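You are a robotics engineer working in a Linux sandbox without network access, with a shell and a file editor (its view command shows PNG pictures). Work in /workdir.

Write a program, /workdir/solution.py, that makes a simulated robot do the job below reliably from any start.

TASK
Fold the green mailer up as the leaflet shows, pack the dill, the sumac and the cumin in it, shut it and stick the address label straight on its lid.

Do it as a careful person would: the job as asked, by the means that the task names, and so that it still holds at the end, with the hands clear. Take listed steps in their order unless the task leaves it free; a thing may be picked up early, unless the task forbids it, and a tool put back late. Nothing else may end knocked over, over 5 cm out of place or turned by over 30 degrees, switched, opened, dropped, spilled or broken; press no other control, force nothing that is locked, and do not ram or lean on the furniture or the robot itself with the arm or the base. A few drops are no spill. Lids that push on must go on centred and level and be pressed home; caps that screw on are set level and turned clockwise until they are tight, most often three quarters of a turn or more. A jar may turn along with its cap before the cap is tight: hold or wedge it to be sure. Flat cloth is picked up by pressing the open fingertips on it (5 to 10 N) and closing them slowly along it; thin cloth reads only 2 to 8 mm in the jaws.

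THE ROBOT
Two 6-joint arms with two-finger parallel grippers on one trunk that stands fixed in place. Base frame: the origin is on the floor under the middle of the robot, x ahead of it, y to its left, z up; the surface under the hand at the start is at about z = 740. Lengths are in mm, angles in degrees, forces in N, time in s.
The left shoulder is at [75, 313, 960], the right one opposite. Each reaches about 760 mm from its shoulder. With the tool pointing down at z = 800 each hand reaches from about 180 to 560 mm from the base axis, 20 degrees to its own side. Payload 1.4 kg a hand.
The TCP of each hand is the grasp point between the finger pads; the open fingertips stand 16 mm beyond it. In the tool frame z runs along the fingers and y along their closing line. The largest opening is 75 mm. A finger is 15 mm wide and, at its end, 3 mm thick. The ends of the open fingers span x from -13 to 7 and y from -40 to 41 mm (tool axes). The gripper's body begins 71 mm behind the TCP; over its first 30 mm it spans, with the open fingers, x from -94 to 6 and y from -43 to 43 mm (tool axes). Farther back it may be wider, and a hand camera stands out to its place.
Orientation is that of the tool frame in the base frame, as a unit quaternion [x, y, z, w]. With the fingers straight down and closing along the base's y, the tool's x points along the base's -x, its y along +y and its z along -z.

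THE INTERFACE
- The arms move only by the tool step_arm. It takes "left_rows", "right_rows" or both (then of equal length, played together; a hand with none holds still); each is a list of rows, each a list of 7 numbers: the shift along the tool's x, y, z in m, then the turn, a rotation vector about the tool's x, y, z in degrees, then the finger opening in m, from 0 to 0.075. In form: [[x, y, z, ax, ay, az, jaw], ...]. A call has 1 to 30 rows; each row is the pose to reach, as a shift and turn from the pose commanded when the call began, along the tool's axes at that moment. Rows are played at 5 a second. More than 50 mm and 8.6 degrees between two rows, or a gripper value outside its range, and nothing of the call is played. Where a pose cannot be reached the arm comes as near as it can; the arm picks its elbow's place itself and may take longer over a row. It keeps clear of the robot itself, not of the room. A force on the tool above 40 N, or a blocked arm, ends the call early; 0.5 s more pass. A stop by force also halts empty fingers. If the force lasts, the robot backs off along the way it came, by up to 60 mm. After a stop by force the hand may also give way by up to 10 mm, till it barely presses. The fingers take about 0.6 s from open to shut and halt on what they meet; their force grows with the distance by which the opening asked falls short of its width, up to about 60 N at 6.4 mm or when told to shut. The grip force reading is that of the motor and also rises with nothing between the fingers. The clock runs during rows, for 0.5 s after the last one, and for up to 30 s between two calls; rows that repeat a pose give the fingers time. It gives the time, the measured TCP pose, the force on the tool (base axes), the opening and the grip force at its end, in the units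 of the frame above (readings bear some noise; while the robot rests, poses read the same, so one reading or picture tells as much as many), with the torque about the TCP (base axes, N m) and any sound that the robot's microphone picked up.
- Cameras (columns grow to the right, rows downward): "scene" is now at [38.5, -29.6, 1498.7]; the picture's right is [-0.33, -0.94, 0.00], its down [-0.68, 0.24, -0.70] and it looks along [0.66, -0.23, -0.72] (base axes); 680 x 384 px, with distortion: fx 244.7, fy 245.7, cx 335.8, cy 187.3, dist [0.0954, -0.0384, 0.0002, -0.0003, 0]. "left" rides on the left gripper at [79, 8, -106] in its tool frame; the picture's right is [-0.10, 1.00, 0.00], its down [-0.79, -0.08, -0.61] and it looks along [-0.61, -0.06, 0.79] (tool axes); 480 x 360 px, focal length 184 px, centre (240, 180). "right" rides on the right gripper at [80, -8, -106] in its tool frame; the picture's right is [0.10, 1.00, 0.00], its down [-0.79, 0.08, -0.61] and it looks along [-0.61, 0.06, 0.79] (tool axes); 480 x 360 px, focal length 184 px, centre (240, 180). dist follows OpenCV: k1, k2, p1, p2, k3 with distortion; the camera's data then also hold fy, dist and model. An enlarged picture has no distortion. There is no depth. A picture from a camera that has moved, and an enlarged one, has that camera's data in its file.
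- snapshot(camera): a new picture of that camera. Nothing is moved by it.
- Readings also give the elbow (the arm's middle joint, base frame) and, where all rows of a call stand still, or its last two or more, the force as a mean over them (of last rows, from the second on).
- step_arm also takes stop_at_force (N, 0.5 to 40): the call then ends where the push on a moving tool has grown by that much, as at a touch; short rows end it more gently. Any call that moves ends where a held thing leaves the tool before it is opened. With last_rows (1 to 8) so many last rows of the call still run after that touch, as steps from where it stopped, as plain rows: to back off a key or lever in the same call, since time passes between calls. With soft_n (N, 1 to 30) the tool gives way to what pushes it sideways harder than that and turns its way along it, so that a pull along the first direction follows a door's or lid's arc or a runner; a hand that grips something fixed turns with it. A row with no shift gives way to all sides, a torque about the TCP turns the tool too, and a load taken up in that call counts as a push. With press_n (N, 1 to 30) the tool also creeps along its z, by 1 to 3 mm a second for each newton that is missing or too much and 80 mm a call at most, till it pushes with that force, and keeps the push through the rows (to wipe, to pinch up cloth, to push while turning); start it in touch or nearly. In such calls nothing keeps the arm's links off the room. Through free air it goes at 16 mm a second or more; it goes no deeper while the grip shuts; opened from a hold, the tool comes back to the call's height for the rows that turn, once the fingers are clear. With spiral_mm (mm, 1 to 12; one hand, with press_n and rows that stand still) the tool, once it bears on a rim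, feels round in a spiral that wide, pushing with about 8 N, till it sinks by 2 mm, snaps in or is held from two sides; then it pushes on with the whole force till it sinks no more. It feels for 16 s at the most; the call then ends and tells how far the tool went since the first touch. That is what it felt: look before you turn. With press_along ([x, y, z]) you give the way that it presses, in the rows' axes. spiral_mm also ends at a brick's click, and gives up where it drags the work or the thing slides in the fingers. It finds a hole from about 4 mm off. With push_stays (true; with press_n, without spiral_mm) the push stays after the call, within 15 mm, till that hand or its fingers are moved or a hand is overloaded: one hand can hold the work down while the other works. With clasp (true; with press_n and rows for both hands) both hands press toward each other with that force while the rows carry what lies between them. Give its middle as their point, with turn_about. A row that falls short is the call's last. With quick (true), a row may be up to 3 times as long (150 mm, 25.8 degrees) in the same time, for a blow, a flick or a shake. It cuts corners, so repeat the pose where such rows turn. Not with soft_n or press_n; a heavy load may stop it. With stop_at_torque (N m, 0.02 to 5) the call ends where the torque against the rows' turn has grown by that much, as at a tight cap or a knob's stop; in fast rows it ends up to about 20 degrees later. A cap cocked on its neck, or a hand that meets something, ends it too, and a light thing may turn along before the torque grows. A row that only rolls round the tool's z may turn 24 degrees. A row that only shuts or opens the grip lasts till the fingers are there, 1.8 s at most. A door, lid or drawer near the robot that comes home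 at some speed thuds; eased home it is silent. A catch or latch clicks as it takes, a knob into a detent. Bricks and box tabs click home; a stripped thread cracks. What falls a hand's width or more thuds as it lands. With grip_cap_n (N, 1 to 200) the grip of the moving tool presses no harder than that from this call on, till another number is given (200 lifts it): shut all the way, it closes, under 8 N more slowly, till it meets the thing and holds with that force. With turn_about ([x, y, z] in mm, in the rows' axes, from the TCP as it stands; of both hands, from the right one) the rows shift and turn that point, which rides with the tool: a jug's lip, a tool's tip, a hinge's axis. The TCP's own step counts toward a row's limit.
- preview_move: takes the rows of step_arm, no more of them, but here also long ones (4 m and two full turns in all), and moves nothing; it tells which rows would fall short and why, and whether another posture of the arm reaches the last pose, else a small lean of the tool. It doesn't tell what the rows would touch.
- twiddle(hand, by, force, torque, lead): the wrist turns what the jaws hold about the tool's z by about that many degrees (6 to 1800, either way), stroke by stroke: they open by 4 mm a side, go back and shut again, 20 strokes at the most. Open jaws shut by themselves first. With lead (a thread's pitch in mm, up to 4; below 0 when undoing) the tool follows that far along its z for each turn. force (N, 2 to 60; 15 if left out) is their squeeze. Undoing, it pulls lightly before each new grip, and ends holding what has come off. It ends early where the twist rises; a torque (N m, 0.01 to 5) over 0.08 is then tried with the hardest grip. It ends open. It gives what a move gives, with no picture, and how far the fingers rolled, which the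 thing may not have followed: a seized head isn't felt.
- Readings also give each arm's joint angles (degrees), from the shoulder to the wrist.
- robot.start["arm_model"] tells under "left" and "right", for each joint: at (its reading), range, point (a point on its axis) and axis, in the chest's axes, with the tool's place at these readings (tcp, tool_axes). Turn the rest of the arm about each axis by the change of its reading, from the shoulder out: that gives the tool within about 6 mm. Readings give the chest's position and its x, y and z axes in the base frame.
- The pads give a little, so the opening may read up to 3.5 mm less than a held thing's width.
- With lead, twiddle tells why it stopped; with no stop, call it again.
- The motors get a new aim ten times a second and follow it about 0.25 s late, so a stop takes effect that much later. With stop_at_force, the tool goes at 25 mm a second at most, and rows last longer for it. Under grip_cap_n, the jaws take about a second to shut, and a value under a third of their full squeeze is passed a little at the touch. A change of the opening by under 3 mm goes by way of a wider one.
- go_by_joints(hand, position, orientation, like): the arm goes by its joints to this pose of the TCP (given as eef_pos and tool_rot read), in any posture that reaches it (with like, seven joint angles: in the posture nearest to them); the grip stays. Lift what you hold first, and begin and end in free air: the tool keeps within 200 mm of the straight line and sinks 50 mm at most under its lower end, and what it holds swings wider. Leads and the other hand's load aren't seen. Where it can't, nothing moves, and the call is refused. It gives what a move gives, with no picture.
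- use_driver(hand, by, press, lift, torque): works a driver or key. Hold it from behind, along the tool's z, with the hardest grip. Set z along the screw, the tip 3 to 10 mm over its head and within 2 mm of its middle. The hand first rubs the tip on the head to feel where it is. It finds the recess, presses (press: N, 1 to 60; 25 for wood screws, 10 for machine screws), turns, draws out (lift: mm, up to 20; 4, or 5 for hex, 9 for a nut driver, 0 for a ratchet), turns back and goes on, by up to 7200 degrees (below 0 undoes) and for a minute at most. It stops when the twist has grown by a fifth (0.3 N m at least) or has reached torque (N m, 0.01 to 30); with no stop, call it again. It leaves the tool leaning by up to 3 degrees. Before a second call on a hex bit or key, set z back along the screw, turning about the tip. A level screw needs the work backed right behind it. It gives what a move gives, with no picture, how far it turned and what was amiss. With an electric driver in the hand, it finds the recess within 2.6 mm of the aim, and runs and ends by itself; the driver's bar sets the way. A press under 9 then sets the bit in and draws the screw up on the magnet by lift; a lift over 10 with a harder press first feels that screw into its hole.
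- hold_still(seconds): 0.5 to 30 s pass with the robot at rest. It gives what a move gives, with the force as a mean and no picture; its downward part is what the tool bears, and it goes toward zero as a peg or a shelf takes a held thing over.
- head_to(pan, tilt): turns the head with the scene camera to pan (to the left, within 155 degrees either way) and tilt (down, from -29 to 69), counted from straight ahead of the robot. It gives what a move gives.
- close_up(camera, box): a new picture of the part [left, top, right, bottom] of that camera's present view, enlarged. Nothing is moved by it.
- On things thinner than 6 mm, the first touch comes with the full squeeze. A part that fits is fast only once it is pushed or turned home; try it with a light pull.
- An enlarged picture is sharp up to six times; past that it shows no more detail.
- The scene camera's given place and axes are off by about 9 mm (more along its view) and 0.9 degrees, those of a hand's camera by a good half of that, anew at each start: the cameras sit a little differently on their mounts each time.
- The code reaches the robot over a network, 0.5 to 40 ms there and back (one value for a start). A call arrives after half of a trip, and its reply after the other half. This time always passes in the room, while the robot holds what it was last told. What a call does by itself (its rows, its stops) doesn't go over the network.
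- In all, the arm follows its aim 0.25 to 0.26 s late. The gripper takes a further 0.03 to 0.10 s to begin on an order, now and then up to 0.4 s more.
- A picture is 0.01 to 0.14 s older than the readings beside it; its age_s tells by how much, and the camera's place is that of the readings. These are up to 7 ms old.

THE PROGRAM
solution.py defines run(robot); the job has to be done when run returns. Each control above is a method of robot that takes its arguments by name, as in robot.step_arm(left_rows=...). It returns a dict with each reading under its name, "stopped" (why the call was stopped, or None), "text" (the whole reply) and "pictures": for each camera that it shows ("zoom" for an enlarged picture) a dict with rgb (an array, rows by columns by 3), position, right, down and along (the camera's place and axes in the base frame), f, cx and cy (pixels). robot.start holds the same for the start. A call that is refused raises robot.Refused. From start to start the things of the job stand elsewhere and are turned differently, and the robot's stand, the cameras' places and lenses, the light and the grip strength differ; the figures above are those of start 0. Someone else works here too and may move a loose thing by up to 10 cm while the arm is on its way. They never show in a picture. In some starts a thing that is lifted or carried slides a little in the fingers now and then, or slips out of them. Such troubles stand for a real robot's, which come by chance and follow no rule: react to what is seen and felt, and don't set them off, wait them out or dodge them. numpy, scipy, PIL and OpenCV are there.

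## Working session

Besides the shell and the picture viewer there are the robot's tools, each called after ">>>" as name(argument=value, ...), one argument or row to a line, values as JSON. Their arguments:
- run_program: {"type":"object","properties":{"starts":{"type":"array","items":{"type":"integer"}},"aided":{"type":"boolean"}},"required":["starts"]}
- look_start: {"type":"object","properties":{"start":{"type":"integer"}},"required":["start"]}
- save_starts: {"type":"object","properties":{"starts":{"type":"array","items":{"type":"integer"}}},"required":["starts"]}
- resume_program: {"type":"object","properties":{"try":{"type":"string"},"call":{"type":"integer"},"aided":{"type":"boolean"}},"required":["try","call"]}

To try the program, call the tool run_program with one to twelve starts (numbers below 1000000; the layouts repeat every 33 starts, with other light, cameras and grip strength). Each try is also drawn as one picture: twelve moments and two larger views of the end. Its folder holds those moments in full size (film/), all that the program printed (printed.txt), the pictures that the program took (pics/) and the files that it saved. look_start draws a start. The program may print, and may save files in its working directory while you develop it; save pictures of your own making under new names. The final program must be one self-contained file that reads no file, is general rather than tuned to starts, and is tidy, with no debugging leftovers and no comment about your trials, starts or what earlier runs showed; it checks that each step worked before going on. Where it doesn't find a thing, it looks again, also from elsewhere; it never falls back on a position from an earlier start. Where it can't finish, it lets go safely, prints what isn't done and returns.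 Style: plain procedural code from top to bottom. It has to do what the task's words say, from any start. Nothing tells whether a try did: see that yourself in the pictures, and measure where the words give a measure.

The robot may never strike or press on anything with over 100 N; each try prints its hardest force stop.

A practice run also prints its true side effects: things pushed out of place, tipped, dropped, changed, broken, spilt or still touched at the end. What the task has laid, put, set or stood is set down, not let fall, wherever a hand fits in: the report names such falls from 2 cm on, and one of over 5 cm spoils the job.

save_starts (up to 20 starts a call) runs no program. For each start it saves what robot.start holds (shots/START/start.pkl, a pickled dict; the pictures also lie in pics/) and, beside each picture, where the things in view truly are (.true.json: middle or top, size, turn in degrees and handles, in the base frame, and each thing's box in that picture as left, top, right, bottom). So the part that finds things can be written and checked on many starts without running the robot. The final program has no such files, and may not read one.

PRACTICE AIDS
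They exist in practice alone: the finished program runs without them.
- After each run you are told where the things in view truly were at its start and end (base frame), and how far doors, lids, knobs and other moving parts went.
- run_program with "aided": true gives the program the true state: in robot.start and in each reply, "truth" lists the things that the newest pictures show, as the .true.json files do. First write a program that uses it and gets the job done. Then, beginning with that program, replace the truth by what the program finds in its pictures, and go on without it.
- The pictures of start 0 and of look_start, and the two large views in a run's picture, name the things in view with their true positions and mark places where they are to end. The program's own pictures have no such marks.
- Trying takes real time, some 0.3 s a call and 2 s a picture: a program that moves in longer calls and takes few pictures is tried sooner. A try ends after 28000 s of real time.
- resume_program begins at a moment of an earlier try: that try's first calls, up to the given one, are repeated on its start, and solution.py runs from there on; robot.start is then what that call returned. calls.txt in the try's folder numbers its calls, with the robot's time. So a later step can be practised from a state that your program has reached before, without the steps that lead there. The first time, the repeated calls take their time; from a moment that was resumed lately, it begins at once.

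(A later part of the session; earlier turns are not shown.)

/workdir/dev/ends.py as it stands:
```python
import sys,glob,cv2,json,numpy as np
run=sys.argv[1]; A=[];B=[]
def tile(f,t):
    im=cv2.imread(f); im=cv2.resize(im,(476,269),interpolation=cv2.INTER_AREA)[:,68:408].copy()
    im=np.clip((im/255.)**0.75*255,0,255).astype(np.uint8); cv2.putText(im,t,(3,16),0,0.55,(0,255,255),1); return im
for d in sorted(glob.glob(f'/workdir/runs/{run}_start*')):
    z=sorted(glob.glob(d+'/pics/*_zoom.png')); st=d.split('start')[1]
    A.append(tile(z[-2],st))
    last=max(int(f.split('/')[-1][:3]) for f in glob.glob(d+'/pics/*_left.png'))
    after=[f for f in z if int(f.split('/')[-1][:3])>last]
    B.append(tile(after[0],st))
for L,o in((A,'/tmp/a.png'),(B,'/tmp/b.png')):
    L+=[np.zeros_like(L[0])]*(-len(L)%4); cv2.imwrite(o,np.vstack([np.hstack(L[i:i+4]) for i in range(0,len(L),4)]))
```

>>> run_program(
  starts=[330,333,337,343,345,346,348,349,354,356,360,361],
)

```text
start 330: the program ran to its end; ended at 820 s after 485 calls; force stops 0; side effects: none; picture: runs/079_start330/film.png
truly, at the start (base frame, mm): green mailer middle [472.0, -2.0, 741.0], turned -79.0 degrees; dill middle [614.0, 224.0, 759.0], turned 27.0 degrees; green mailer inside top [476.0, -1.0, 743.0], turned -79.0 degrees; sumac middle [575.0, 300.0, 759.0], turned 27.0 degrees; cumin middle [537.0, 375.0, 759.0], turned 27.0 degrees; address label middle [453.0, -445.0, 815.0], turned -58.0 degrees; green mailer left inner wall middle [439.0, 174.0, 741.0], turned to -0.0 degrees (shut 90.0, open 0.0); green mailer right front ear middle [422.0, -123.0, 741.0], turned to -0.0 degrees (shut 90.0, open 0.0); green mailer front wall middle [401.0, -15.0, 741.0], turned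 to 0.0 degrees (shut 90.0, open 0.0); green mailer left wall top middle [444.0, 145.0, 741.0], turned to -0.0 degrees (shut 90.0, open 0.0); green mailer left front ear middle [381.0, 93.0, 741.0], turned to -0.0 degrees (shut 90.0, open 0.0); green mailer left outer wall middle [450.0, 116.0, 741.0], turned to -0.0 degrees (shut 90.0, open 0.0); green mailer right outer wall middle [494.0, -120.0, 741.0], turned to -0.0 degrees (shut 90.0, open 0.0); green mailer left back ear middle [522.0, 119.0, 741.0], turned to 0.0 degrees (shut 90.0, open 0.0); green mailer right wall top middle [500.0, -149.0, 741.0], turned to -0.0 degrees (shut 90.0, open 0.0); green mailer right inner wall middle [505.0, -178.0, 741.0], turned to 0.0 degrees (shut 90.0, open 0.0)
truly, at the end (base frame, mm): green mailer middle [444.0, 19.0, 741.0], turned -75.0 degrees; cumin middle [440.0, 68.0, 754.0], turned -27.0 degrees; address label middle [447.0, -5.0, 794.0], turned -75.0 degrees; label feeder middle [494.0, -419.0, 777.0], turned -58.0 degrees; green mailer left wall top middle [421.0, 106.0, 795.0], turned to 82.6 degrees (shut 90.0, open 0.0); white parcel board middle [576.0, 300.0, 744.0], turned 27.0 degrees; green mailer left front ear middle [395.0, 99.0, 767.0], turned to 89.4 degrees (shut 90.0, open 0.0); green mailer left outer wall middle [420.0, 109.0, 768.0], turned to 89.5 degrees (shut 90.0, open 0.0); green mailer left inner wall middle [422.0, 102.0, 770.0], turned to 96.6 degrees (shut 90.0, open 0.0)
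truly, parts that move: green mailer left inner wall turns from 90 (shut) to 0 (open) degrees: -0 at the start, -0 to 100.4 on the way, 96.6 at the end; green mailer right front ear turns from 90 (shut) to 0 (open) degrees: -0 at the start, -2.5 to 168.7 on the way, 89.4 at the end; green mailer front wall turns from 90 (shut) to 0 (open) degrees: 0 at the start, -0.2 to 135.7 on the way, 88.8 at the end; green mailer left wall top turns from 90 (shut) to 0 (open) degrees: -0 at the start, -0 to 98.8 on the way, 82.6 at the end; green mailer left front ear turns from 90 (shut) to 0 (open) degrees: -0 at the start, -2.5 to 166.7 on the way, 89.4 at the end; green mailer left outer wall turns from 90 (shut) to 0 (open) degrees: -0 at the start, -0.1 to 90.5 on the way, 89.5 at the end; green mailer right outer wall turns from 90 (shut) to 0 (open) degrees: -0 at the start, -0.2 to 90.3 on the way, 89.5 at the end; green mailer left back ear turns from 90 (shut) to 0 (open) degrees: 0 at the start, -1.1 to 155.6 on the way, 89.4 at the end
Trouble in put_label_on: the mailer would not turn.
The mailer is folded, packed, shut and labelled.

start 333: the program ran to its end; ended at 836 s after 479 calls; force stops 0; side effects: none; picture: runs/079_start333/film.png
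truly, at the start (base frame, mm): green mailer middle [336.0, 95.0, 741.0], turned -74.0 degrees; dill middle [396.0, 424.0, 759.0], turned -106.0 degrees; green mailer inside top [340.0, 96.0, 743.0], turned -74.0 degrees; sumac middle [478.0, 401.0, 759.0], turned -106.0 degrees; cumin middle [560.0, 378.0, 759.0], turned -106.0 degrees; address label middle [379.0, -282.0, 815.0], turned -56.0 degrees; green mailer right front ear middle [299.0, -31.0, 741.0], turned to -0.0 degrees (shut 90.0, open 0.0); green mailer right outer wall middle [370.0, -20.0, 741.0], turned to -0.0 degrees (shut 90.0, open 0.0); green mailer front wall middle [267.0, 74.0, 741.0], turned to 0.0 degrees (shut 90.0, open 0.0); green mailer right wall top middle [378.0, -49.0, 741.0], turned to -0.0 degrees (shut 90.0, open 0.0); green mailer right inner wall middle [387.0, -77.0, 741.0], turned to 0.0 degrees (shut 90.0, open 0.0); green mailer right back ear middle [436.0, 10.0, 741.0], turned to 0.0 degrees (shut 90.0, open 0.0); green mailer left inner wall middle [286.0, 266.0, 741.0], turned to -0.0 degrees (shut 90.0, open 0.0); green mailer left wall top middle [294.0, 239.0, 741.0], turned to -0.0 degrees (shut 90.0, open 0.0); green mailer back wall middle [407.0, 115.0, 741.0], turned to -0.0 degrees (shut 90.0, open 0.0); green mailer left back ear middle [374.0, 220.0, 741.0], turned to 0.0 degrees (shut 90.0, open 0.0)
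truly, at the end (base frame, mm): green mailer middle [417.0, 20.0, 741.0], turned -75.0 degrees; cumin middle [412.0, 70.0, 754.0], turned -158.0 degrees; address label middle [426.0, -1.0, 794.0], turned -75.0 degrees; label feeder middle [419.0, -255.0, 777.0], turned -56.0 degrees; white parcel board middle [478.0, 401.0, 744.0], turned -106.0 degrees; green mailer left wall top middle [393.0, 107.0, 795.0], turned to 82.0 degrees (shut 90.0, open 0.0); green mailer left front ear middle [367.0, 100.0, 767.0], turned to 89.4 degrees (shut 90.0, open 0.0); green mailer left outer wall middle [392.0, 110.0, 768.0], turned to 89.5 degrees (shut 90.0, open 0.0)
truly, parts that move: green mailer right front ear turns from 90 (shut) to 0 (open) degrees: -0 at the start, -7.1 to 161.2 on the way, 89.4 at the end; green mailer right outer wall turns from 90 (shut) to 0 (open) degrees: -0 at the start, -0.1 to 90.4 on the way, 89.5 at the end; green mailer front wall turns from 90 (shut) to 0 (open) degrees: 0 at the start, -1.6 to 138 on the way, 88.1 at the end; green mailer right wall top turns from 90 (shut) to 0 (open) degrees: -0 at the start, -0.7 to 99 on the way, 81.9 at the end; green mailer right inner wall turns from 90 (shut) to 0 (open) degrees: 0 at the start, 0 to 107.2 on the way, 97.2 at the end; green mailer right back ear turns from 90 (shut) to 0 (open) degrees: 0 at the start, -4 to 159.2 on the way, 89.4 at the end; green mailer left inner wall turns from 90 (shut) to 0 (open) degrees: -0 at the start, -0 to 108.7 on the way, 97.1 at the end; green mailer left wall top turns from 90 (shut) to 0 (open) degrees: -0 at the start, -0 to 98.5 on the way, 82 at the end
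The mailer is folded, packed, shut and labelled.

start 337: the program ran to its end; ended at 816 s after 473 calls; force stops 0; side effects: none; picture: runs/079_start337/film.png
truly, at the start (base frame, mm): green mailer middle [402.0, -9.0, 741.0], turned -94.0 degrees; dill middle [488.0, 413.0, 759.0], turned 138.0 degrees; green mailer inside top [406.0, -10.0, 743.0], turned -94.0 degrees; sumac middle [431.0, 349.0, 759.0], turned 138.0 degrees; cumin middle [375.0, 286.0, 759.0], turned 138.0 degrees; address label middle [459.0, -262.0, 815.0], turned -124.0 degrees; white parcel board middle [431.0, 349.0, 744.0], turned 138.0 degrees; green mailer left inner wall middle [416.0, 169.0, 741.0], turned to -0.0 degrees (shut 90.0, open 0.0); green mailer left wall top middle [413.0, 140.0, 741.0], turned to -0.0 degrees (shut 90.0, open 0.0); green mailer left front ear middle [339.0, 106.0, 741.0], turned to -0.0 degrees (shut 90.0, open 0.0); green mailer left outer wall middle [411.0, 110.0, 741.0], turned to -0.0 degrees (shut 90.0, open 0.0); label feeder middle [499.0, -289.0, 777.0], turned -124.0 degrees; green mailer right inner wall middle [388.0, -188.0, 741.0], turned to 0.0 degrees (shut 90.0, open 0.0); green mailer left back ear middle [481.0, 94.0, 741.0], turned to 0.0 degrees (shut 90.0, open 0.0); green mailer right wall top middle [390.0, -159.0, 741.0], turned to -0.0 degrees (shut 90.0, open 0.0); green mailer front wall middle [329.0, -4.0, 741.0], turned to 0.0 degrees (shut 90.0, open 0.0)
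truly, at the end (base frame, mm): green mailer middle [422.0, 3.0, 741.0], turned -87.0 degrees; dill middle [434.0, -48.0, 754.0], turned 65.0 degrees; cumin middle [426.0, 51.0, 754.0], turned 81.0 degrees; address label middle [426.0, -20.0, 794.0], turned -87.0 degrees; white parcel board middle [431.0, 349.0, 744.0], turned 138.0 degrees; label feeder middle [499.0, -289.0, 777.0], turned -124.0 degrees; green mailer left wall top middle [418.0, 93.0, 795.0], turned to 81.7 degrees (shut 90.0, open 0.0); green mailer left front ear middle [391.0, 92.0, 767.0], turned to 89.4 degrees (shut 90.0, open 0.0); green mailer left outer wall middle [418.0, 96.0, 768.0], turned to 89.5 degrees (shut 90.0, open 0.0); green mailer left inner wall middle [418.0, 89.0, 770.0], turned to 97.4 degrees (shut 90.0, open 0.0)
truly, parts that move: green mailer left inner wall turns from 90 (shut) to 0 (open) degrees: -0 at the start, -0 to 109.2 on the way, 97.4 at the end; green mailer left wall top turns from 90 (shut) to 0 (open) degrees: -0 at the start, -0 to 97.7 on the way, 81.7 at the end; green mailer left front ear turns from 90 (shut) to 0 (open) degrees: -0 at the start, -3.2 to 165 on the way, 89.4 at the end; green mailer left outer wall turns from 90 (shut) to 0 (open) degrees: -0 at the start, -0.1 to 90.5 on the way, 89.5 at the end; green mailer right inner wall turns from 90 (shut) to 0 (open) degrees: 0 at the start, 0 to 109.6 on the way, 98.5 at the end; green mailer left back ear turns from 90 (shut) to 0 (open) degrees: 0 at the start, -1.1 to 152.7 on the way, 89.4 at the end; green mailer right wall top turns from 90 (shut) to 0 (open) degrees: -0 at the start, -0.7 to 98.4 on the way, 80.7 at the end; green mailer front wall turns from 90 (shut) to 0 (open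) degrees: 0 at the start, -1.8 to 136.1 on the way, 88.8 at the end
The mailer is folded, packed, shut and labelled.

start 343: the program ran to its end; ended at 814 s after 467 calls; force stops 0; side effects: none; picture: runs/079_start343/film.png
truly, at the start (base frame, mm): green mailer middle [477.0, -70.0, 741.0], turned -75.0 degrees; dill middle [552.0, 459.0, 759.0], turned -123.0 degrees; green mailer inside top [481.0, -69.0, 743.0], turned -75.0 degrees; sumac middle [623.0, 413.0, 759.0], turned -123.0 degrees; cumin middle [694.0, 366.0, 759.0], turned -123.0 degrees; address label middle [605.0, -382.0, 815.0], turned -55.0 degrees; green mailer left front ear middle [379.0, 17.0, 741.0], turned to -0.0 degrees (shut 90.0, open 0.0); green mailer front wall middle [407.0, -89.0, 741.0], turned to 0.0 degrees (shut 90.0, open 0.0); green mailer left outer wall middle [446.0, 46.0, 741.0], turned to -0.0 degrees (shut 90.0, open 0.0); green mailer left wall top middle [438.0, 75.0, 741.0], turned to -0.0 degrees (shut 90.0, open 0.0); green mailer right front ear middle [437.0, -195.0, 741.0], turned to -0.0 degrees (shut 90.0, open 0.0); green mailer left inner wall middle [430.0, 103.0, 741.0], turned to -0.0 degrees (shut 90.0, open 0.0); green mailer right outer wall middle [508.0, -186.0, 741.0], turned to -0.0 degrees (shut 90.0, open 0.0); green mailer left back ear middle [517.0, 55.0, 741.0], turned to 0.0 degrees (shut 90.0, open 0.0); green mailer back wall middle [548.0, -51.0, 741.0], turned to -0.0 degrees (shut 90.0, open 0.0); green mailer right wall top middle [516.0, -215.0, 741.0], turned to -0.0 degrees (shut 90.0, open 0.0)
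truly, at the end (base frame, mm): green mailer middle [464.0, 18.0, 741.0], turned -74.0 degrees; cumin middle [454.0, 72.0, 754.0], turned 172.0 degrees; address label middle [469.0, -3.0, 794.0], turned -74.0 degrees; green mailer left wall top middle [439.0, 105.0, 795.0], turned to 82.2 degrees (shut 90.0, open 0.0); white parcel board middle [623.0, 413.0, 744.0], turned -123.0 degrees; green mailer left front ear middle [413.0, 97.0, 767.0], turned to 89.4 degrees (shut 90.0, open 0.0); green mailer left outer wall middle [438.0, 108.0, 768.0], turned to 89.5 degrees (shut 90.0, open 0.0); green mailer left inner wall middle [440.0, 101.0, 770.0], turned to 96.9 degrees (shut 90.0, open 0.0)
truly, parts that move: green mailer left front ear turns from 90 (shut) to 0 (open) degrees: -0 at the start, -1.9 to 169.2 on the way, 89.4 at the end; green mailer front wall turns from 90 (shut) to 0 (open) degrees: 0 at the start, 0 to 135.3 on the way, 88.8 at the end; green mailer left outer wall turns from 90 (shut) to 0 (open) degrees: -0 at the start, -0.1 to 90.5 on the way, 89.5 at the end; green mailer left wall top turns from 90 (shut) to 0 (open) degrees: -0 at the start, -0 to 98.6 on the way, 82.2 at the end; green mailer right front ear turns from 90 (shut) to 0 (open) degrees: -0 at the start, -1.9 to 167.9 on the way, 89.4 at the end; green mailer left inner wall turns from 90 (shut) to 0 (open) degrees: -0 at the start, -0 to 108.1 on the way, 96.9 at the end; green mailer right outer wall turns from 90 (shut) to 0 (open) degrees: -0 at the start, -0.1 to 90.3 on the way, 89.5 at the end; green mailer left back ear turns from 90 (shut) to 0 (open) degrees: 0 at the start, -1.1 to 144.2 on the way, 89.4 at the end
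The mailer is folded, packed, shut and labelled.

start 345: the program ran to its end; ended at 820 s after 478 calls; force stops 0; side effects: none; picture: runs/079_start345/film.png
truly, at the start (base frame, mm): green mailer middle [482.0, 13.0, 741.0], turned -87.0 degrees; dill middle [698.0, 319.0, 759.0], turned 91.0 degrees; green mailer inside top [486.0, 13.0, 743.0], turned -87.0 degrees; sumac middle [613.0, 318.0, 759.0], turned 91.0 degrees; cumin middle [528.0, 317.0, 759.0], turned 91.0 degrees; address label middle [556.0, -420.0, 815.0], turned -63.0 degrees; green mailer right front ear middle [417.0, -101.0, 741.0], turned to -0.0 degrees (shut 90.0, open 0.0); green mailer front wall middle [410.0, 9.0, 741.0], turned to 0.0 degrees (shut 90.0, open 0.0); green mailer right outer wall middle [489.0, -107.0, 741.0], turned to -0.0 degrees (shut 90.0, open 0.0); green mailer right wall top middle [490.0, -137.0, 741.0], turned to -0.0 degrees (shut 90.0, open 0.0); green mailer left front ear middle [405.0, 119.0, 741.0], turned to -0.0 degrees (shut 90.0, open 0.0); green mailer right inner wall middle [492.0, -166.0, 741.0], turned to 0.0 degrees (shut 90.0, open 0.0); green mailer left outer wall middle [476.0, 133.0, 741.0], turned to -0.0 degrees (shut 90.0, open 0.0); green mailer right back ear middle [559.0, -93.0, 741.0], turned to 0.0 degrees (shut 90.0, open 0.0); green mailer back wall middle [555.0, 17.0, 741.0], turned to -0.0 degrees (shut 90.0, open 0.0); green mailer left wall top middle [475.0, 162.0, 741.0], turned to -0.0 degrees (shut 90.0, open 0.0)
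truly, at the end (base frame, mm): green mailer middle [469.0, 21.0, 741.0], turned -74.0 degrees; cumin middle [464.0, 70.0, 754.0], turned 43.0 degrees; address label middle [474.0, 0.0, 794.0], turned -74.0 degrees; label feeder middle [598.0, -398.0, 777.0], turned -63.0 degrees; green mailer left wall top middle [444.0, 108.0, 795.0], turned to 81.7 degrees (shut 90.0, open 0.0); green mailer left front ear middle [418.0, 100.0, 767.0], turned to 89.4 degrees (shut 90.0, open 0.0); green mailer left outer wall middle [443.0, 111.0, 768.0], turned to 89.5 degrees (shut 90.0, open 0.0)
truly, parts that move: green mailer right front ear turns from 90 (shut) to 0 (open) degrees: -0 at the start, -1.8 to 167 on the way, 89.4 at the end; green mailer front wall turns from 90 (shut) to 0 (open) degrees: 0 at the start, 0 to 135.2 on the way, 87 at the end; green mailer right outer wall turns from 90 (shut) to 0 (open) degrees: -0 at the start, -0.1 to 90.3 on the way, 89.5 at the end; green mailer right wall top turns from 90 (shut) to 0 (open) degrees: -0 at the start, -0.6 to 98.9 on the way, 81.4 at the end; green mailer left front ear turns from 90 (shut) to 0 (open) degrees: -0 at the start, -1.8 to 166.2 on the way, 89.4 at the end; green mailer right inner wall turns from 90 (shut) to 0 (open) degrees: 0 at the start, 0 to 107.4 on the way, 97.7 at the end; green mailer left outer wall turns from 90 (shut) to 0 (open) degrees: -0 at the start, -0.1 to 90.5 on the way, 89.5 at the end; green mailer right back ear turns from 90 (shut) to 0 (open) degrees: 0 at the start, -3.9 to 152.8 on the way, 89.4 at the end
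The mailer is folded, packed, shut and labelled.

start 346: the program ran to its end; ended at 819 s after 487 calls; force stops 0; side effects: none; picture: runs/079_start346/film.png
truly, at the start (base frame, mm): green mailer middle [419.0, -71.0, 741.0], turned -68.0 degrees; dill middle [511.0, 259.0, 759.0], turned 58.0 degrees; green mailer inside top [423.0, -70.0, 743.0], turned -68.0 degrees; sumac middle [439.0, 304.0, 759.0], turned 58.0 degrees; cumin middle [367.0, 349.0, 759.0], turned 58.0 degrees; address label middle [433.0, -364.0, 815.0], turned -80.0 degrees; green mailer front wall middle [351.0, -98.0, 741.0], turned to 0.0 degrees (shut 90.0, open 0.0); green mailer left front ear middle [312.0, 4.0, 741.0], turned to -0.0 degrees (shut 90.0, open 0.0); green mailer left inner wall middle [353.0, 95.0, 741.0], turned to -0.0 degrees (shut 90.0, open 0.0); green mailer right front ear middle [393.0, -200.0, 741.0], turned to -0.0 degrees (shut 90.0, open 0.0); white parcel board middle [439.0, 304.0, 744.0], turned 58.0 degrees; green mailer left wall top middle [364.0, 68.0, 741.0], turned to -0.0 degrees (shut 90.0, open 0.0); green mailer left outer wall middle [375.0, 40.0, 741.0], turned to -0.0 degrees (shut 90.0, open 0.0); green mailer right outer wall middle [463.0, -183.0, 741.0], turned to -0.0 degrees (shut 90.0, open 0.0); green mailer back wall middle [487.0, -44.0, 741.0], turned to -0.0 degrees (shut 90.0, open 0.0); green mailer right wall top middle [474.0, -211.0, 741.0], turned to -0.0 degrees (shut 90.0, open 0.0)
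truly, at the end (base frame, mm): green mailer middle [406.0, 15.0, 741.0], turned -88.0 degrees; dill middle [413.0, -34.0, 754.0], turned 5.0 degrees; cumin middle [410.0, 60.0, 754.0], turned -7.0 degrees; address label middle [410.0, -4.0, 794.0], turned -88.0 degrees; label feeder middle [480.0, -356.0, 777.0], turned -80.0 degrees; white parcel board middle [443.0, 310.0, 744.0], turned 59.0 degrees; green mailer left wall top middle [403.0, 105.0, 794.0], turned to 91.6 degrees (shut 90.0, open 0.0); green mailer left front ear middle [376.0, 104.0, 767.0], turned to 89.4 degrees (shut 90.0, open 0.0)
truly, parts that move: green mailer front wall turns from 90 (shut) to 0 (open) degrees: 0 at the start, -1.6 to 136.2 on the way, 88.8 at the end; green mailer left front ear turns from 90 (shut) to 0 (open) degrees: -0 at the start, -3.3 to 168.2 on the way, 89.4 at the end; green mailer left inner wall turns from 90 (shut) to 0 (open) degrees: -0 at the start, -0 to 108.5 on the way, 87.6 at the end; green mailer right front ear turns from 90 (shut) to 0 (open) degrees: -0 at the start, -3.3 to 160 on the way, 89.4 at the end; green mailer left wall top turns from 90 (shut) to 0 (open) degrees: -0 at the start, -0 to 98.5 on the way, 91.6 at the end; green mailer left outer wall turns from 90 (shut) to 0 (open) degrees: -0 at the start, -0.1 to 90.4 on the way, 89.5 at the end; green mailer right outer wall turns from 90 (shut) to 0 (open) degrees: -0 at the start, -0.1 to 90.3 on the way, 89.5 at the end; green mailer back wall turns from 90 (shut) to 0 (open) degrees: -0 at the start, -0 to 91.5 on the way, 91.4 at the end
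The mailer is folded, packed, shut and labelled.

start 348: the program ran to its end; ended at 881 s after 500 calls; force stops 0; side effects: none; picture: runs/079_start348/film.png
truly, at the start (base frame, mm): green mailer middle [470.0, -55.0, 741.0], turned -122.0 degrees; dill middle [479.0, 248.0, 759.0], turned 15.0 degrees; green mailer inside top [473.0, -57.0, 743.0], turned -122.0 degrees; sumac middle [457.0, 330.0, 759.0], turned 15.0 degrees; cumin middle [434.0, 412.0, 759.0], turned 15.0 degrees; address label middle [458.0, -417.0, 815.0], turned -54.0 degrees; label feeder middle [497.0, -389.0, 777.0], turned -54.0 degrees; white parcel board middle [457.0, 330.0, 744.0], turned 15.0 degrees; green mailer right inner wall middle [375.0, -206.0, 741.0], turned to 0.0 degrees (shut 90.0, open 0.0); green mailer right wall top middle [390.0, -182.0, 741.0], turned to -0.0 degrees (shut 90.0, open 0.0); green mailer right outer wall middle [406.0, -157.0, 741.0], turned to -0.0 degrees (shut 90.0, open 0.0); green mailer right back ear middle [472.0, -186.0, 741.0], turned to 0.0 degrees (shut 90.0, open 0.0); green mailer right front ear middle [351.0, -110.0, 741.0], turned to -0.0 degrees (shut 90.0, open 0.0); green mailer right lid wing middle [539.0, -217.0, 741.0], turned to 0.0 degrees (shut 90.0, open 0.0)
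truly, at the end (base frame, mm): green mailer middle [449.0, 20.0, 741.0], turned -75.0 degrees; cumin middle [439.0, 71.0, 754.0], turned -50.0 degrees; address label middle [452.0, 0.0, 794.0], turned -75.0 degrees; white parcel board middle [454.0, 347.0, 744.0], turned 12.0 degrees; label feeder middle [497.0, -389.0, 777.0], turned -54.0 degrees; green mailer left wall top middle [425.0, 107.0, 795.0], turned to 81.5 degrees (shut 90.0, open 0.0); green mailer left front ear middle [399.0, 100.0, 767.0], turned to 89.4 degrees (shut 90.0, open 0.0); green mailer left outer wall middle [424.0, 110.0, 768.0], turned to 89.5 degrees (shut 90.0, open 0.0)
truly, parts that move: green mailer right inner wall turns from 90 (shut) to 0 (open) degrees: 0 at the start, 0 to 103.9 on the way, 98.1 at the end; green mailer right wall top turns from 90 (shut) to 0 (open) degrees: -0 at the start, -0.7 to 99.1 on the way, 81.1 at the end; green mailer right outer wall turns from 90 (shut) to 0 (open) degrees: -0 at the start, -1.6 to 90.4 on the way, 89.5 at the end; green mailer right back ear turns from 90 (shut) to 0 (open) degrees: 0 at the start, -3.8 to 157.8 on the way, 89.4 at the end; green mailer right front ear turns from 90 (shut) to 0 (open) degrees: -0 at the start, -2.4 to 165.2 on the way, 89.4 at the end; green mailer right lid wing turns from 90 (shut) to 0 (open) degrees: 0 at the start, 0 to 149.2 on the way, 88.8 at the end; green mailer front wall turns from 90 (shut) to 0 (open) degrees: 0 at the start, 0 to 135.6 on the way, 88.8 at the end; green mailer left front ear turns from 90 (shut) to 0 (open) degrees: -0 at the start, -2.4 to 167.6 on the way, 89.4 at the end
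Trouble in left_side: the left outer crease stands at only 1 degrees.
The mailer is folded, packed, shut and labelled.

start 349: the program ran to its end; ended at 802 s after 474 calls; force stops 0; side effects: none; picture: runs/079_start349/film.png
truly, at the start (base frame, mm): green mailer middle [365.0, -44.0, 741.0], turned -89.0 degrees; dill middle [336.0, 478.0, 759.0], turned -147.0 degrees; green mailer inside top [369.0, -44.0, 743.0], turned -89.0 degrees; sumac middle [382.0, 406.0, 759.0], turned -147.0 degrees; cumin middle [429.0, 335.0, 759.0], turned -147.0 degrees; address label middle [399.0, -329.0, 815.0], turned -109.0 degrees; green mailer front wall middle [293.0, -44.0, 741.0], turned to 0.0 degrees (shut 90.0, open 0.0); green mailer left inner wall middle [364.0, 135.0, 741.0], turned to -0.0 degrees (shut 90.0, open 0.0); green mailer left front ear middle [293.0, 65.0, 741.0], turned to -0.0 degrees (shut 90.0, open 0.0); green mailer left wall top middle [364.0, 106.0, 741.0], turned to -0.0 degrees (shut 90.0, open 0.0); white parcel board middle [382.0, 406.0, 744.0], turned -147.0 degrees; green mailer right front ear middle [295.0, -154.0, 741.0], turned to -0.0 degrees (shut 90.0, open 0.0); green mailer left outer wall middle [364.0, 76.0, 741.0], turned to -0.0 degrees (shut 90.0, open 0.0); green mailer right outer wall middle [367.0, -164.0, 741.0], turned to -0.0 degrees (shut 90.0, open 0.0); green mailer back wall middle [439.0, -43.0, 741.0], turned to -0.0 degrees (shut 90.0, open 0.0); green mailer right wall top middle [367.0, -194.0, 741.0], turned to -0.0 degrees (shut 90.0, open 0.0)
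truly, at the end (base frame, mm): green mailer middle [403.0, 4.0, 741.0], turned -86.0 degrees; dill middle [412.0, -46.0, 754.0], turned 121.0 degrees; cumin middle [405.0, 50.0, 754.0], turned 148.0 degrees; address label middle [407.0, -18.0, 794.0], turned -86.0 degrees; white parcel board middle [382.0, 406.0, 744.0], turned -147.0 degrees; label feeder middle [444.0, -345.0, 777.0], turned -109.0 degrees; green mailer left wall top middle [397.0, 94.0, 795.0], turned to 81.8 degrees (shut 90.0, open 0.0); green mailer left front ear middle [370.0, 92.0, 767.0], turned to 89.4 degrees (shut 90.0, open 0.0); green mailer left outer wall middle [397.0, 97.0, 768.0], turned to 89.5 degrees (shut 90.0, open 0.0); green mailer left inner wall middle [397.0, 90.0, 770.0], turned to 97.3 degrees (shut 90.0, open 0.0)
truly, parts that move: green mailer front wall turns from 90 (shut) to 0 (open) degrees: 0 at the start, -1.7 to 136 on the way, 88.1 at the end; green mailer left inner wall turns from 90 (shut) to 0 (open) degrees: -0 at the start, -0 to 109 on the way, 97.3 at the end; green mailer left front ear turns from 90 (shut) to 0 (open) degrees: -0 at the start, -3 to 166.3 on the way, 89.4 at the end; green mailer left wall top turns from 90 (shut) to 0 (open) degrees: -0 at the start, -0 to 98.5 on the way, 81.8 at the end; green mailer right front ear turns from 90 (shut) to 0 (open) degrees: -0 at the start, -3 to 163.6 on the way, 89.4 at the end; green mailer left outer wall turns from 90 (shut) to 0 (open) degrees: -0 at the start, -0.1 to 90.5 on the way, 89.5 at the end; green mailer right outer wall turns from 90 (shut) to 0 (open) degrees: -0 at the start, -0.1 to 90.3 on the way, 89.5 at the end; green mailer back wall turns from 90 (shut) to 0 (open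) degrees: -0 at the start, -0 to 91.5 on the way, 91.4 at the end
The mailer is folded, packed, shut and labelled.

start 354: the program ran to its end; ended at 887 s after 516 calls; force stops 0; side effects: none; picture: runs/079_start354/film.png
truly, at the start (base frame, mm): green mailer middle [351.0, -79.0, 741.0], turned -71.0 degrees; dill middle [586.0, 331.0, 759.0], turned 87.0 degrees; green mailer inside top [355.0, -78.0, 743.0], turned -71.0 degrees; sumac middle [501.0, 335.0, 759.0], turned 87.0 degrees; cumin middle [416.0, 339.0, 759.0], turned 87.0 degrees; address label middle [344.0, -428.0, 815.0], turned -62.0 degrees; label feeder middle [386.0, -405.0, 777.0], turned -62.0 degrees; green mailer right inner wall middle [410.0, -248.0, 741.0], turned to 0.0 degrees (shut 90.0, open 0.0); green mailer right front ear middle [320.0, -206.0, 741.0], turned to -0.0 degrees (shut 90.0, open 0.0); green mailer right wall top middle [401.0, -220.0, 741.0], turned to -0.0 degrees (shut 90.0, open 0.0); green mailer right outer wall middle [391.0, -192.0, 741.0], turned to -0.0 degrees (shut 90.0, open 0.0); white parcel board middle [501.0, 335.0, 744.0], turned 87.0 degrees; green mailer right back ear middle [455.0, -159.0, 741.0], turned to 0.0 degrees (shut 90.0, open 0.0); green mailer front wall middle [282.0, -103.0, 741.0], turned to 0.0 degrees (shut 90.0, open 0.0)
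truly, at the end (base frame, mm): green mailer middle [430.0, 4.0, 741.0], turned -76.0 degrees; dill middle [448.0, -45.0, 754.0], turned 38.0 degrees; cumin middle [424.0, 52.0, 754.0], turned 34.0 degrees; address label middle [439.0, -18.0, 794.0], turned -76.0 degrees; label feeder middle [386.0, -405.0, 777.0], turned -62.0 degrees; white parcel board middle [501.0, 333.0, 744.0], turned 87.0 degrees; green mailer left wall top middle [407.0, 92.0, 795.0], turned to 80.5 degrees (shut 90.0, open 0.0); green mailer left front ear middle [381.0, 85.0, 767.0], turned to 89.4 degrees (shut 90.0, open 0.0); green mailer left outer wall middle [407.0, 95.0, 768.0], turned to 89.5 degrees (shut 90.0, open 0.0)
truly, parts that move: green mailer right inner wall turns from 90 (shut) to 0 (open) degrees: 0 at the start, 0 to 108.2 on the way, 85.6 at the end; green mailer right front ear turns from 90 (shut) to 0 (open) degrees: -0 at the start, -10.1 to 162.3 on the way, 89.4 at the end; green mailer right wall top turns from 90 (shut) to 0 (open) degrees: -0 at the start, -0.8 to 98.6 on the way, 93.6 at the end; green mailer right outer wall turns from 90 (shut) to 0 (open) degrees: -0 at the start, -0.1 to 90 on the way, 89.5 at the end; green mailer right back ear turns from 90 (shut) to 0 (open) degrees: 0 at the start, -4.5 to 158.9 on the way, 89.4 at the end; green mailer front wall turns from 90 (shut) to 0 (open) degrees: 0 at the start, -1.6 to 139.5 on the way, 88.2 at the end; green mailer left inner wall turns from 90 (shut) to 0 (open) degrees: -0 at the start, -0 to 109.3 on the way, 98.6 at the end; green mailer left back ear turns from 90 (shut) to 0 (open) degrees: 0 at the start, -1.1 to 149.9 on the way, 89.4 at the end
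Trouble in left_ears: the left back ear crease stands at only 17 degrees.
The mailer is folded, packed, shut and labelled.

start 356: the program ran to its end; ended at 802 s after 471 calls; force stops 0; side effects: none; picture: runs/079_start356/film.png
truly, at the start (base frame, mm): green mailer middle [467.0, 72.0, 741.0], turned -79.0 degrees; dill middle [546.0, 499.0, 759.0], turned -156.0 degrees; green mailer inside top [471.0, 73.0, 743.0], turned -79.0 degrees; sumac middle [580.0, 422.0, 759.0], turned -156.0 degrees; cumin middle [615.0, 344.0, 759.0], turned -156.0 degrees; address label middle [535.0, -223.0, 815.0], turned -118.0 degrees; green mailer right front ear middle [417.0, -49.0, 741.0], turned to -0.0 degrees (shut 90.0, open 0.0); green mailer front wall middle [395.0, 58.0, 741.0], turned to 0.0 degrees (shut 90.0, open 0.0); green mailer right outer wall middle [490.0, -46.0, 741.0], turned to -0.0 degrees (shut 90.0, open 0.0); green mailer right wall top middle [495.0, -75.0, 741.0], turned to -0.0 degrees (shut 90.0, open 0.0); green mailer left front ear middle [376.0, 166.0, 741.0], turned to -0.0 degrees (shut 90.0, open 0.0); green mailer right inner wall middle [501.0, -104.0, 741.0], turned to 0.0 degrees (shut 90.0, open 0.0); green mailer right back ear middle [558.0, -22.0, 741.0], turned to 0.0 degrees (shut 90.0, open 0.0); green mailer left outer wall middle [444.0, 190.0, 741.0], turned to -0.0 degrees (shut 90.0, open 0.0); green mailer back wall middle [539.0, 86.0, 741.0], turned to -0.0 degrees (shut 90.0, open 0.0); green mailer left wall top middle [439.0, 219.0, 741.0], turned to -0.0 degrees (shut 90.0, open 0.0)
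truly, at the end (base frame, mm): green mailer middle [410.0, 20.0, 741.0], turned -88.0 degrees; cumin middle [416.0, 68.0, 754.0], turned 127.0 degrees; address label middle [412.0, 0.0, 794.0], turned -88.0 degrees; white parcel board middle [580.0, 422.0, 744.0], turned -156.0 degrees; green mailer left wall top middle [408.0, 110.0, 795.0], turned to 81.9 degrees (shut 90.0, open 0.0); green mailer left front ear middle [381.0, 109.0, 767.0], turned to 89.4 degrees (shut 90.0, open 0.0); green mailer left outer wall middle [407.0, 113.0, 768.0], turned to 89.5 degrees (shut 90.0, open 0.0)
truly, parts that move: green mailer right front ear turns from 90 (shut) to 0 (open) degrees: -0 at the start, -3.2 to 161.4 on the way, 89.4 at the end; green mailer front wall turns from 90 (shut) to 0 (open) degrees: 0 at the start, -0.3 to 136.1 on the way, 88.8 at the end; green mailer right outer wall turns from 90 (shut) to 0 (open) degrees: -0 at the start, -0.1 to 90.4 on the way, 89.5 at the end; green mailer right wall top turns from 90 (shut) to 0 (open) degrees: -0 at the start, -0.7 to 98.8 on the way, 81.1 at the end; green mailer left front ear turns from 90 (shut) to 0 (open) degrees: -0 at the start, -3.2 to 164.5 on the way, 89.4 at the end; green mailer right inner wall turns from 90 (shut) to 0 (open) degrees: 0 at the start, 0 to 108.3 on the way, 98.1 at the end; green mailer right back ear turns from 90 (shut) to 0 (open) degrees: 0 at the start, -3.6 to 153.3 on the way, 89.4 at the end; green mailer left outer wall turns from 90 (shut) to 0 (open) degrees: -0 at the start, -0.1 to 90.5 on the way, 89.5 at the end
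The mailer is folded, packed, shut and labelled.

start 360: the program ran to its end; ended at 832 s after 483 calls; force stops 0; side effects: none; picture: runs/079_start360/film.png
truly, at the start (base frame, mm): green mailer middle [367.0, 7.0, 741.0], turned -97.0 degrees; dill middle [466.0, 280.0, 759.0], turned -10.0 degrees; green mailer inside top [371.0, 6.0, 743.0], turned -97.0 degrees; sumac middle [481.0, 364.0, 759.0], turned -10.0 degrees; cumin middle [496.0, 447.0, 759.0], turned -10.0 degrees; address label middle [342.0, -341.0, 815.0], turned -59.0 degrees; label feeder middle [383.0, -316.0, 777.0], turned -59.0 degrees; green mailer right inner wall middle [345.0, -171.0, 741.0], turned to 0.0 degrees (shut 90.0, open 0.0); green mailer right wall top middle [349.0, -142.0, 741.0], turned to -0.0 degrees (shut 90.0, open 0.0); green mailer right outer wall middle [352.0, -112.0, 741.0], turned to -0.0 degrees (shut 90.0, open 0.0); green mailer right front ear middle [282.0, -94.0, 741.0], turned to -0.0 degrees (shut 90.0, open 0.0); white parcel board middle [481.0, 364.0, 744.0], turned -10.0 degrees; green mailer right back ear middle [424.0, -111.0, 741.0], turned to 0.0 degrees (shut 90.0, open 0.0); green mailer right lid wing middle [498.0, -111.0, 741.0], turned to 0.0 degrees (shut 90.0, open 0.0)
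truly, at the end (base frame, mm): green mailer middle [430.0, 38.0, 741.0], turned -74.0 degrees; cumin middle [421.0, 87.0, 754.0], turned -70.0 degrees; address label middle [434.0, 19.0, 794.0], turned -74.0 degrees; label feeder middle [383.0, -316.0, 777.0], turned -59.0 degrees; white parcel board middle [483.0, 369.0, 744.0], turned -10.0 degrees; green mailer left wall top middle [405.0, 124.0, 794.0], turned to 91.4 degrees (shut 90.0, open 0.0); green mailer left outer wall middle [404.0, 128.0, 768.0], turned to 89.5 degrees (shut 90.0, open 0.0); green mailer left front ear middle [379.0, 117.0, 767.0], turned to 89.4 degrees (shut 90.0, open 0.0); green mailer left inner wall middle [406.0, 121.0, 769.0], turned to 87.8 degrees (shut 90.0, open 0.0); green mailer left lid wing middle [409.0, 117.0, 773.0], turned to 88.8 degrees (shut 90.0, open 0.0)
truly, parts that move: green mailer right inner wall turns from 90 (shut) to 0 (open) degrees: 0 at the start, 0 to 104.1 on the way, 96.5 at the end; green mailer right wall top turns from 90 (shut) to 0 (open) degrees: -0 at the start, -0.7 to 99 on the way, 82.7 at the end; green mailer right outer wall turns from 90 (shut) to 0 (open) degrees: -0 at the start, -0.1 to 90.3 on the way, 89.5 at the end; green mailer right front ear turns from 90 (shut) to 0 (open) degrees: -0 at the start, -2.2 to 167.8 on the way, 89.4 at the end; green mailer right back ear turns from 90 (shut) to 0 (open) degrees: 0 at the start, -4.2 to 155.5 on the way, 89.4 at the end; green mailer right lid wing turns from 90 (shut) to 0 (open) degrees: 0 at the start, 0 to 149.2 on the way, 88.8 at the end; green mailer left inner wall turns from 90 (shut) to 0 (open) degrees: -0 at the start, -0 to 109.8 on the way, 87.8 at the end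; green mailer left wall top turns from 90 (shut) to 0 (open) degrees: -0 at the start, -0 to 98.6 on the way, 91.4 at the end
The mailer is folded, packed, shut and labelled.

start 361: the program ran to its end; ended at 801 s after 468 calls; force stops 0; side effects: none; picture: runs/079_start361/film.png
truly, at the start (base frame, mm): green mailer middle [471.0, 36.0, 741.0], turned -81.0 degrees; dill middle [409.0, 362.0, 759.0], turned -104.0 degrees; green mailer inside top [475.0, 36.0, 743.0], turned -81.0 degrees; sumac middle [492.0, 342.0, 759.0], turned -104.0 degrees; cumin middle [574.0, 322.0, 759.0], turned -104.0 degrees; address label middle [486.0, -340.0, 815.0], turned -119.0 degrees; green mailer right front ear middle [419.0, -84.0, 741.0], turned to -0.0 degrees (shut 90.0, open 0.0); green mailer front wall middle [400.0, 24.0, 741.0], turned to 0.0 degrees (shut 90.0, open 0.0); green mailer left front ear middle [383.0, 132.0, 741.0], turned to -0.0 degrees (shut 90.0, open 0.0); green mailer right outer wall middle [491.0, -83.0, 741.0], turned to -0.0 degrees (shut 90.0, open 0.0); green mailer right wall top middle [496.0, -112.0, 741.0], turned to -0.0 degrees (shut 90.0, open 0.0); green mailer right inner wall middle [500.0, -141.0, 741.0], turned to 0.0 degrees (shut 90.0, open 0.0); green mailer left outer wall middle [452.0, 154.0, 741.0], turned to -0.0 degrees (shut 90.0, open 0.0); green mailer right back ear middle [560.0, -61.0, 741.0], turned to 0.0 degrees (shut 90.0, open 0.0); white parcel board middle [492.0, 342.0, 744.0], turned -104.0 degrees; green mailer back wall middle [543.0, 48.0, 741.0], turned to -0.0 degrees (shut 90.0, open 0.0)
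truly, at the end (base frame, mm): green mailer middle [397.0, 14.0, 741.0], turned -87.0 degrees; cumin middle [403.0, 64.0, 754.0], turned -163.0 degrees; address label middle [398.0, -5.0, 794.0], turned -87.0 degrees; white parcel board middle [493.0, 343.0, 744.0], turned -104.0 degrees; label feeder middle [528.0, -364.0, 777.0], turned -119.0 degrees; green mailer left wall top middle [393.0, 104.0, 795.0], turned to 81.4 degrees (shut 90.0, open 0.0); green mailer left front ear middle [366.0, 102.0, 767.0], turned to 89.4 degrees (shut 90.0, open 0.0); green mailer left outer wall middle [393.0, 107.0, 768.0], turned to 89.5 degrees (shut 90.0, open 0.0); green mailer left inner wall middle [393.0, 100.0, 770.0], turned to 97.7 degrees (shut 90.0, open 0.0); green mailer left lid wing middle [395.0, 96.0, 773.0], turned to 88.8 degrees (shut 90.0, open 0.0)
truly, parts that move: green mailer right front ear turns from 90 (shut) to 0 (open) degrees: -0 at the start, -5.5 to 168.7 on the way, 89.5 at the end; green mailer front wall turns from 90 (shut) to 0 (open) degrees: 0 at the start, 0 to 137.3 on the way, 88.7 at the end; green mailer left front ear turns from 90 (shut) to 0 (open) degrees: -0 at the start, -5.5 to 167.3 on the way, 89.4 at the end; green mailer right outer wall turns from 90 (shut) to 0 (open) degrees: -0 at the start, -0.1 to 90.3 on the way, 89.5 at the end; green mailer right wall top turns from 90 (shut) to 0 (open) degrees: -0 at the start, -0.7 to 99 on the way, 83.8 at the end; green mailer right inner wall turns from 90 (shut) to 0 (open) degrees: 0 at the start, 0 to 107 on the way, 95.4 at the end; green mailer left outer wall turns from 90 (shut) to 0 (open) degrees: -0 at the start, -0.1 to 90.5 on the way, 89.5 at the end;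 green mailer right back ear turns from 90 (shut) to 0 (open) degrees: 0 at the start, -4 to 155.2 on the way, 89.4 at the end
The mailer is folded, packed, shut and labelled.
```

```bash
cd /workdir; python3 dev/ends.py 079; python3 dev/margin.py 079
```

```text
079_start330 back 14.2 front 6.0 skew -0.6
079_start333 back 8.0 front 12.2 skew -0.4
079_start337 back 7.8 front 11.5 skew 0.0
079_start343 back 10.5 front 9.0 skew -0.3
079_start345 back 11.5 front 9.2 skew -0.6
079_start346 back 7.2 front 13.0 skew 0.4
079_start348 back 13.2 front 6.8 skew -0.4
079_start349 back 7.8 front 12.8 skew -0.6
079_start354 back 7.5 front 13.5 skew -0.6
079_start356 back 10.0 front 10.8 skew 0.9
079_start360 back 12.5 front 7.5 skew -0.3
079_start361 back 10.8 front 9.5 skew 0.1
[10.08333333 10.14583333] [2.34150355 2.43340111]
```

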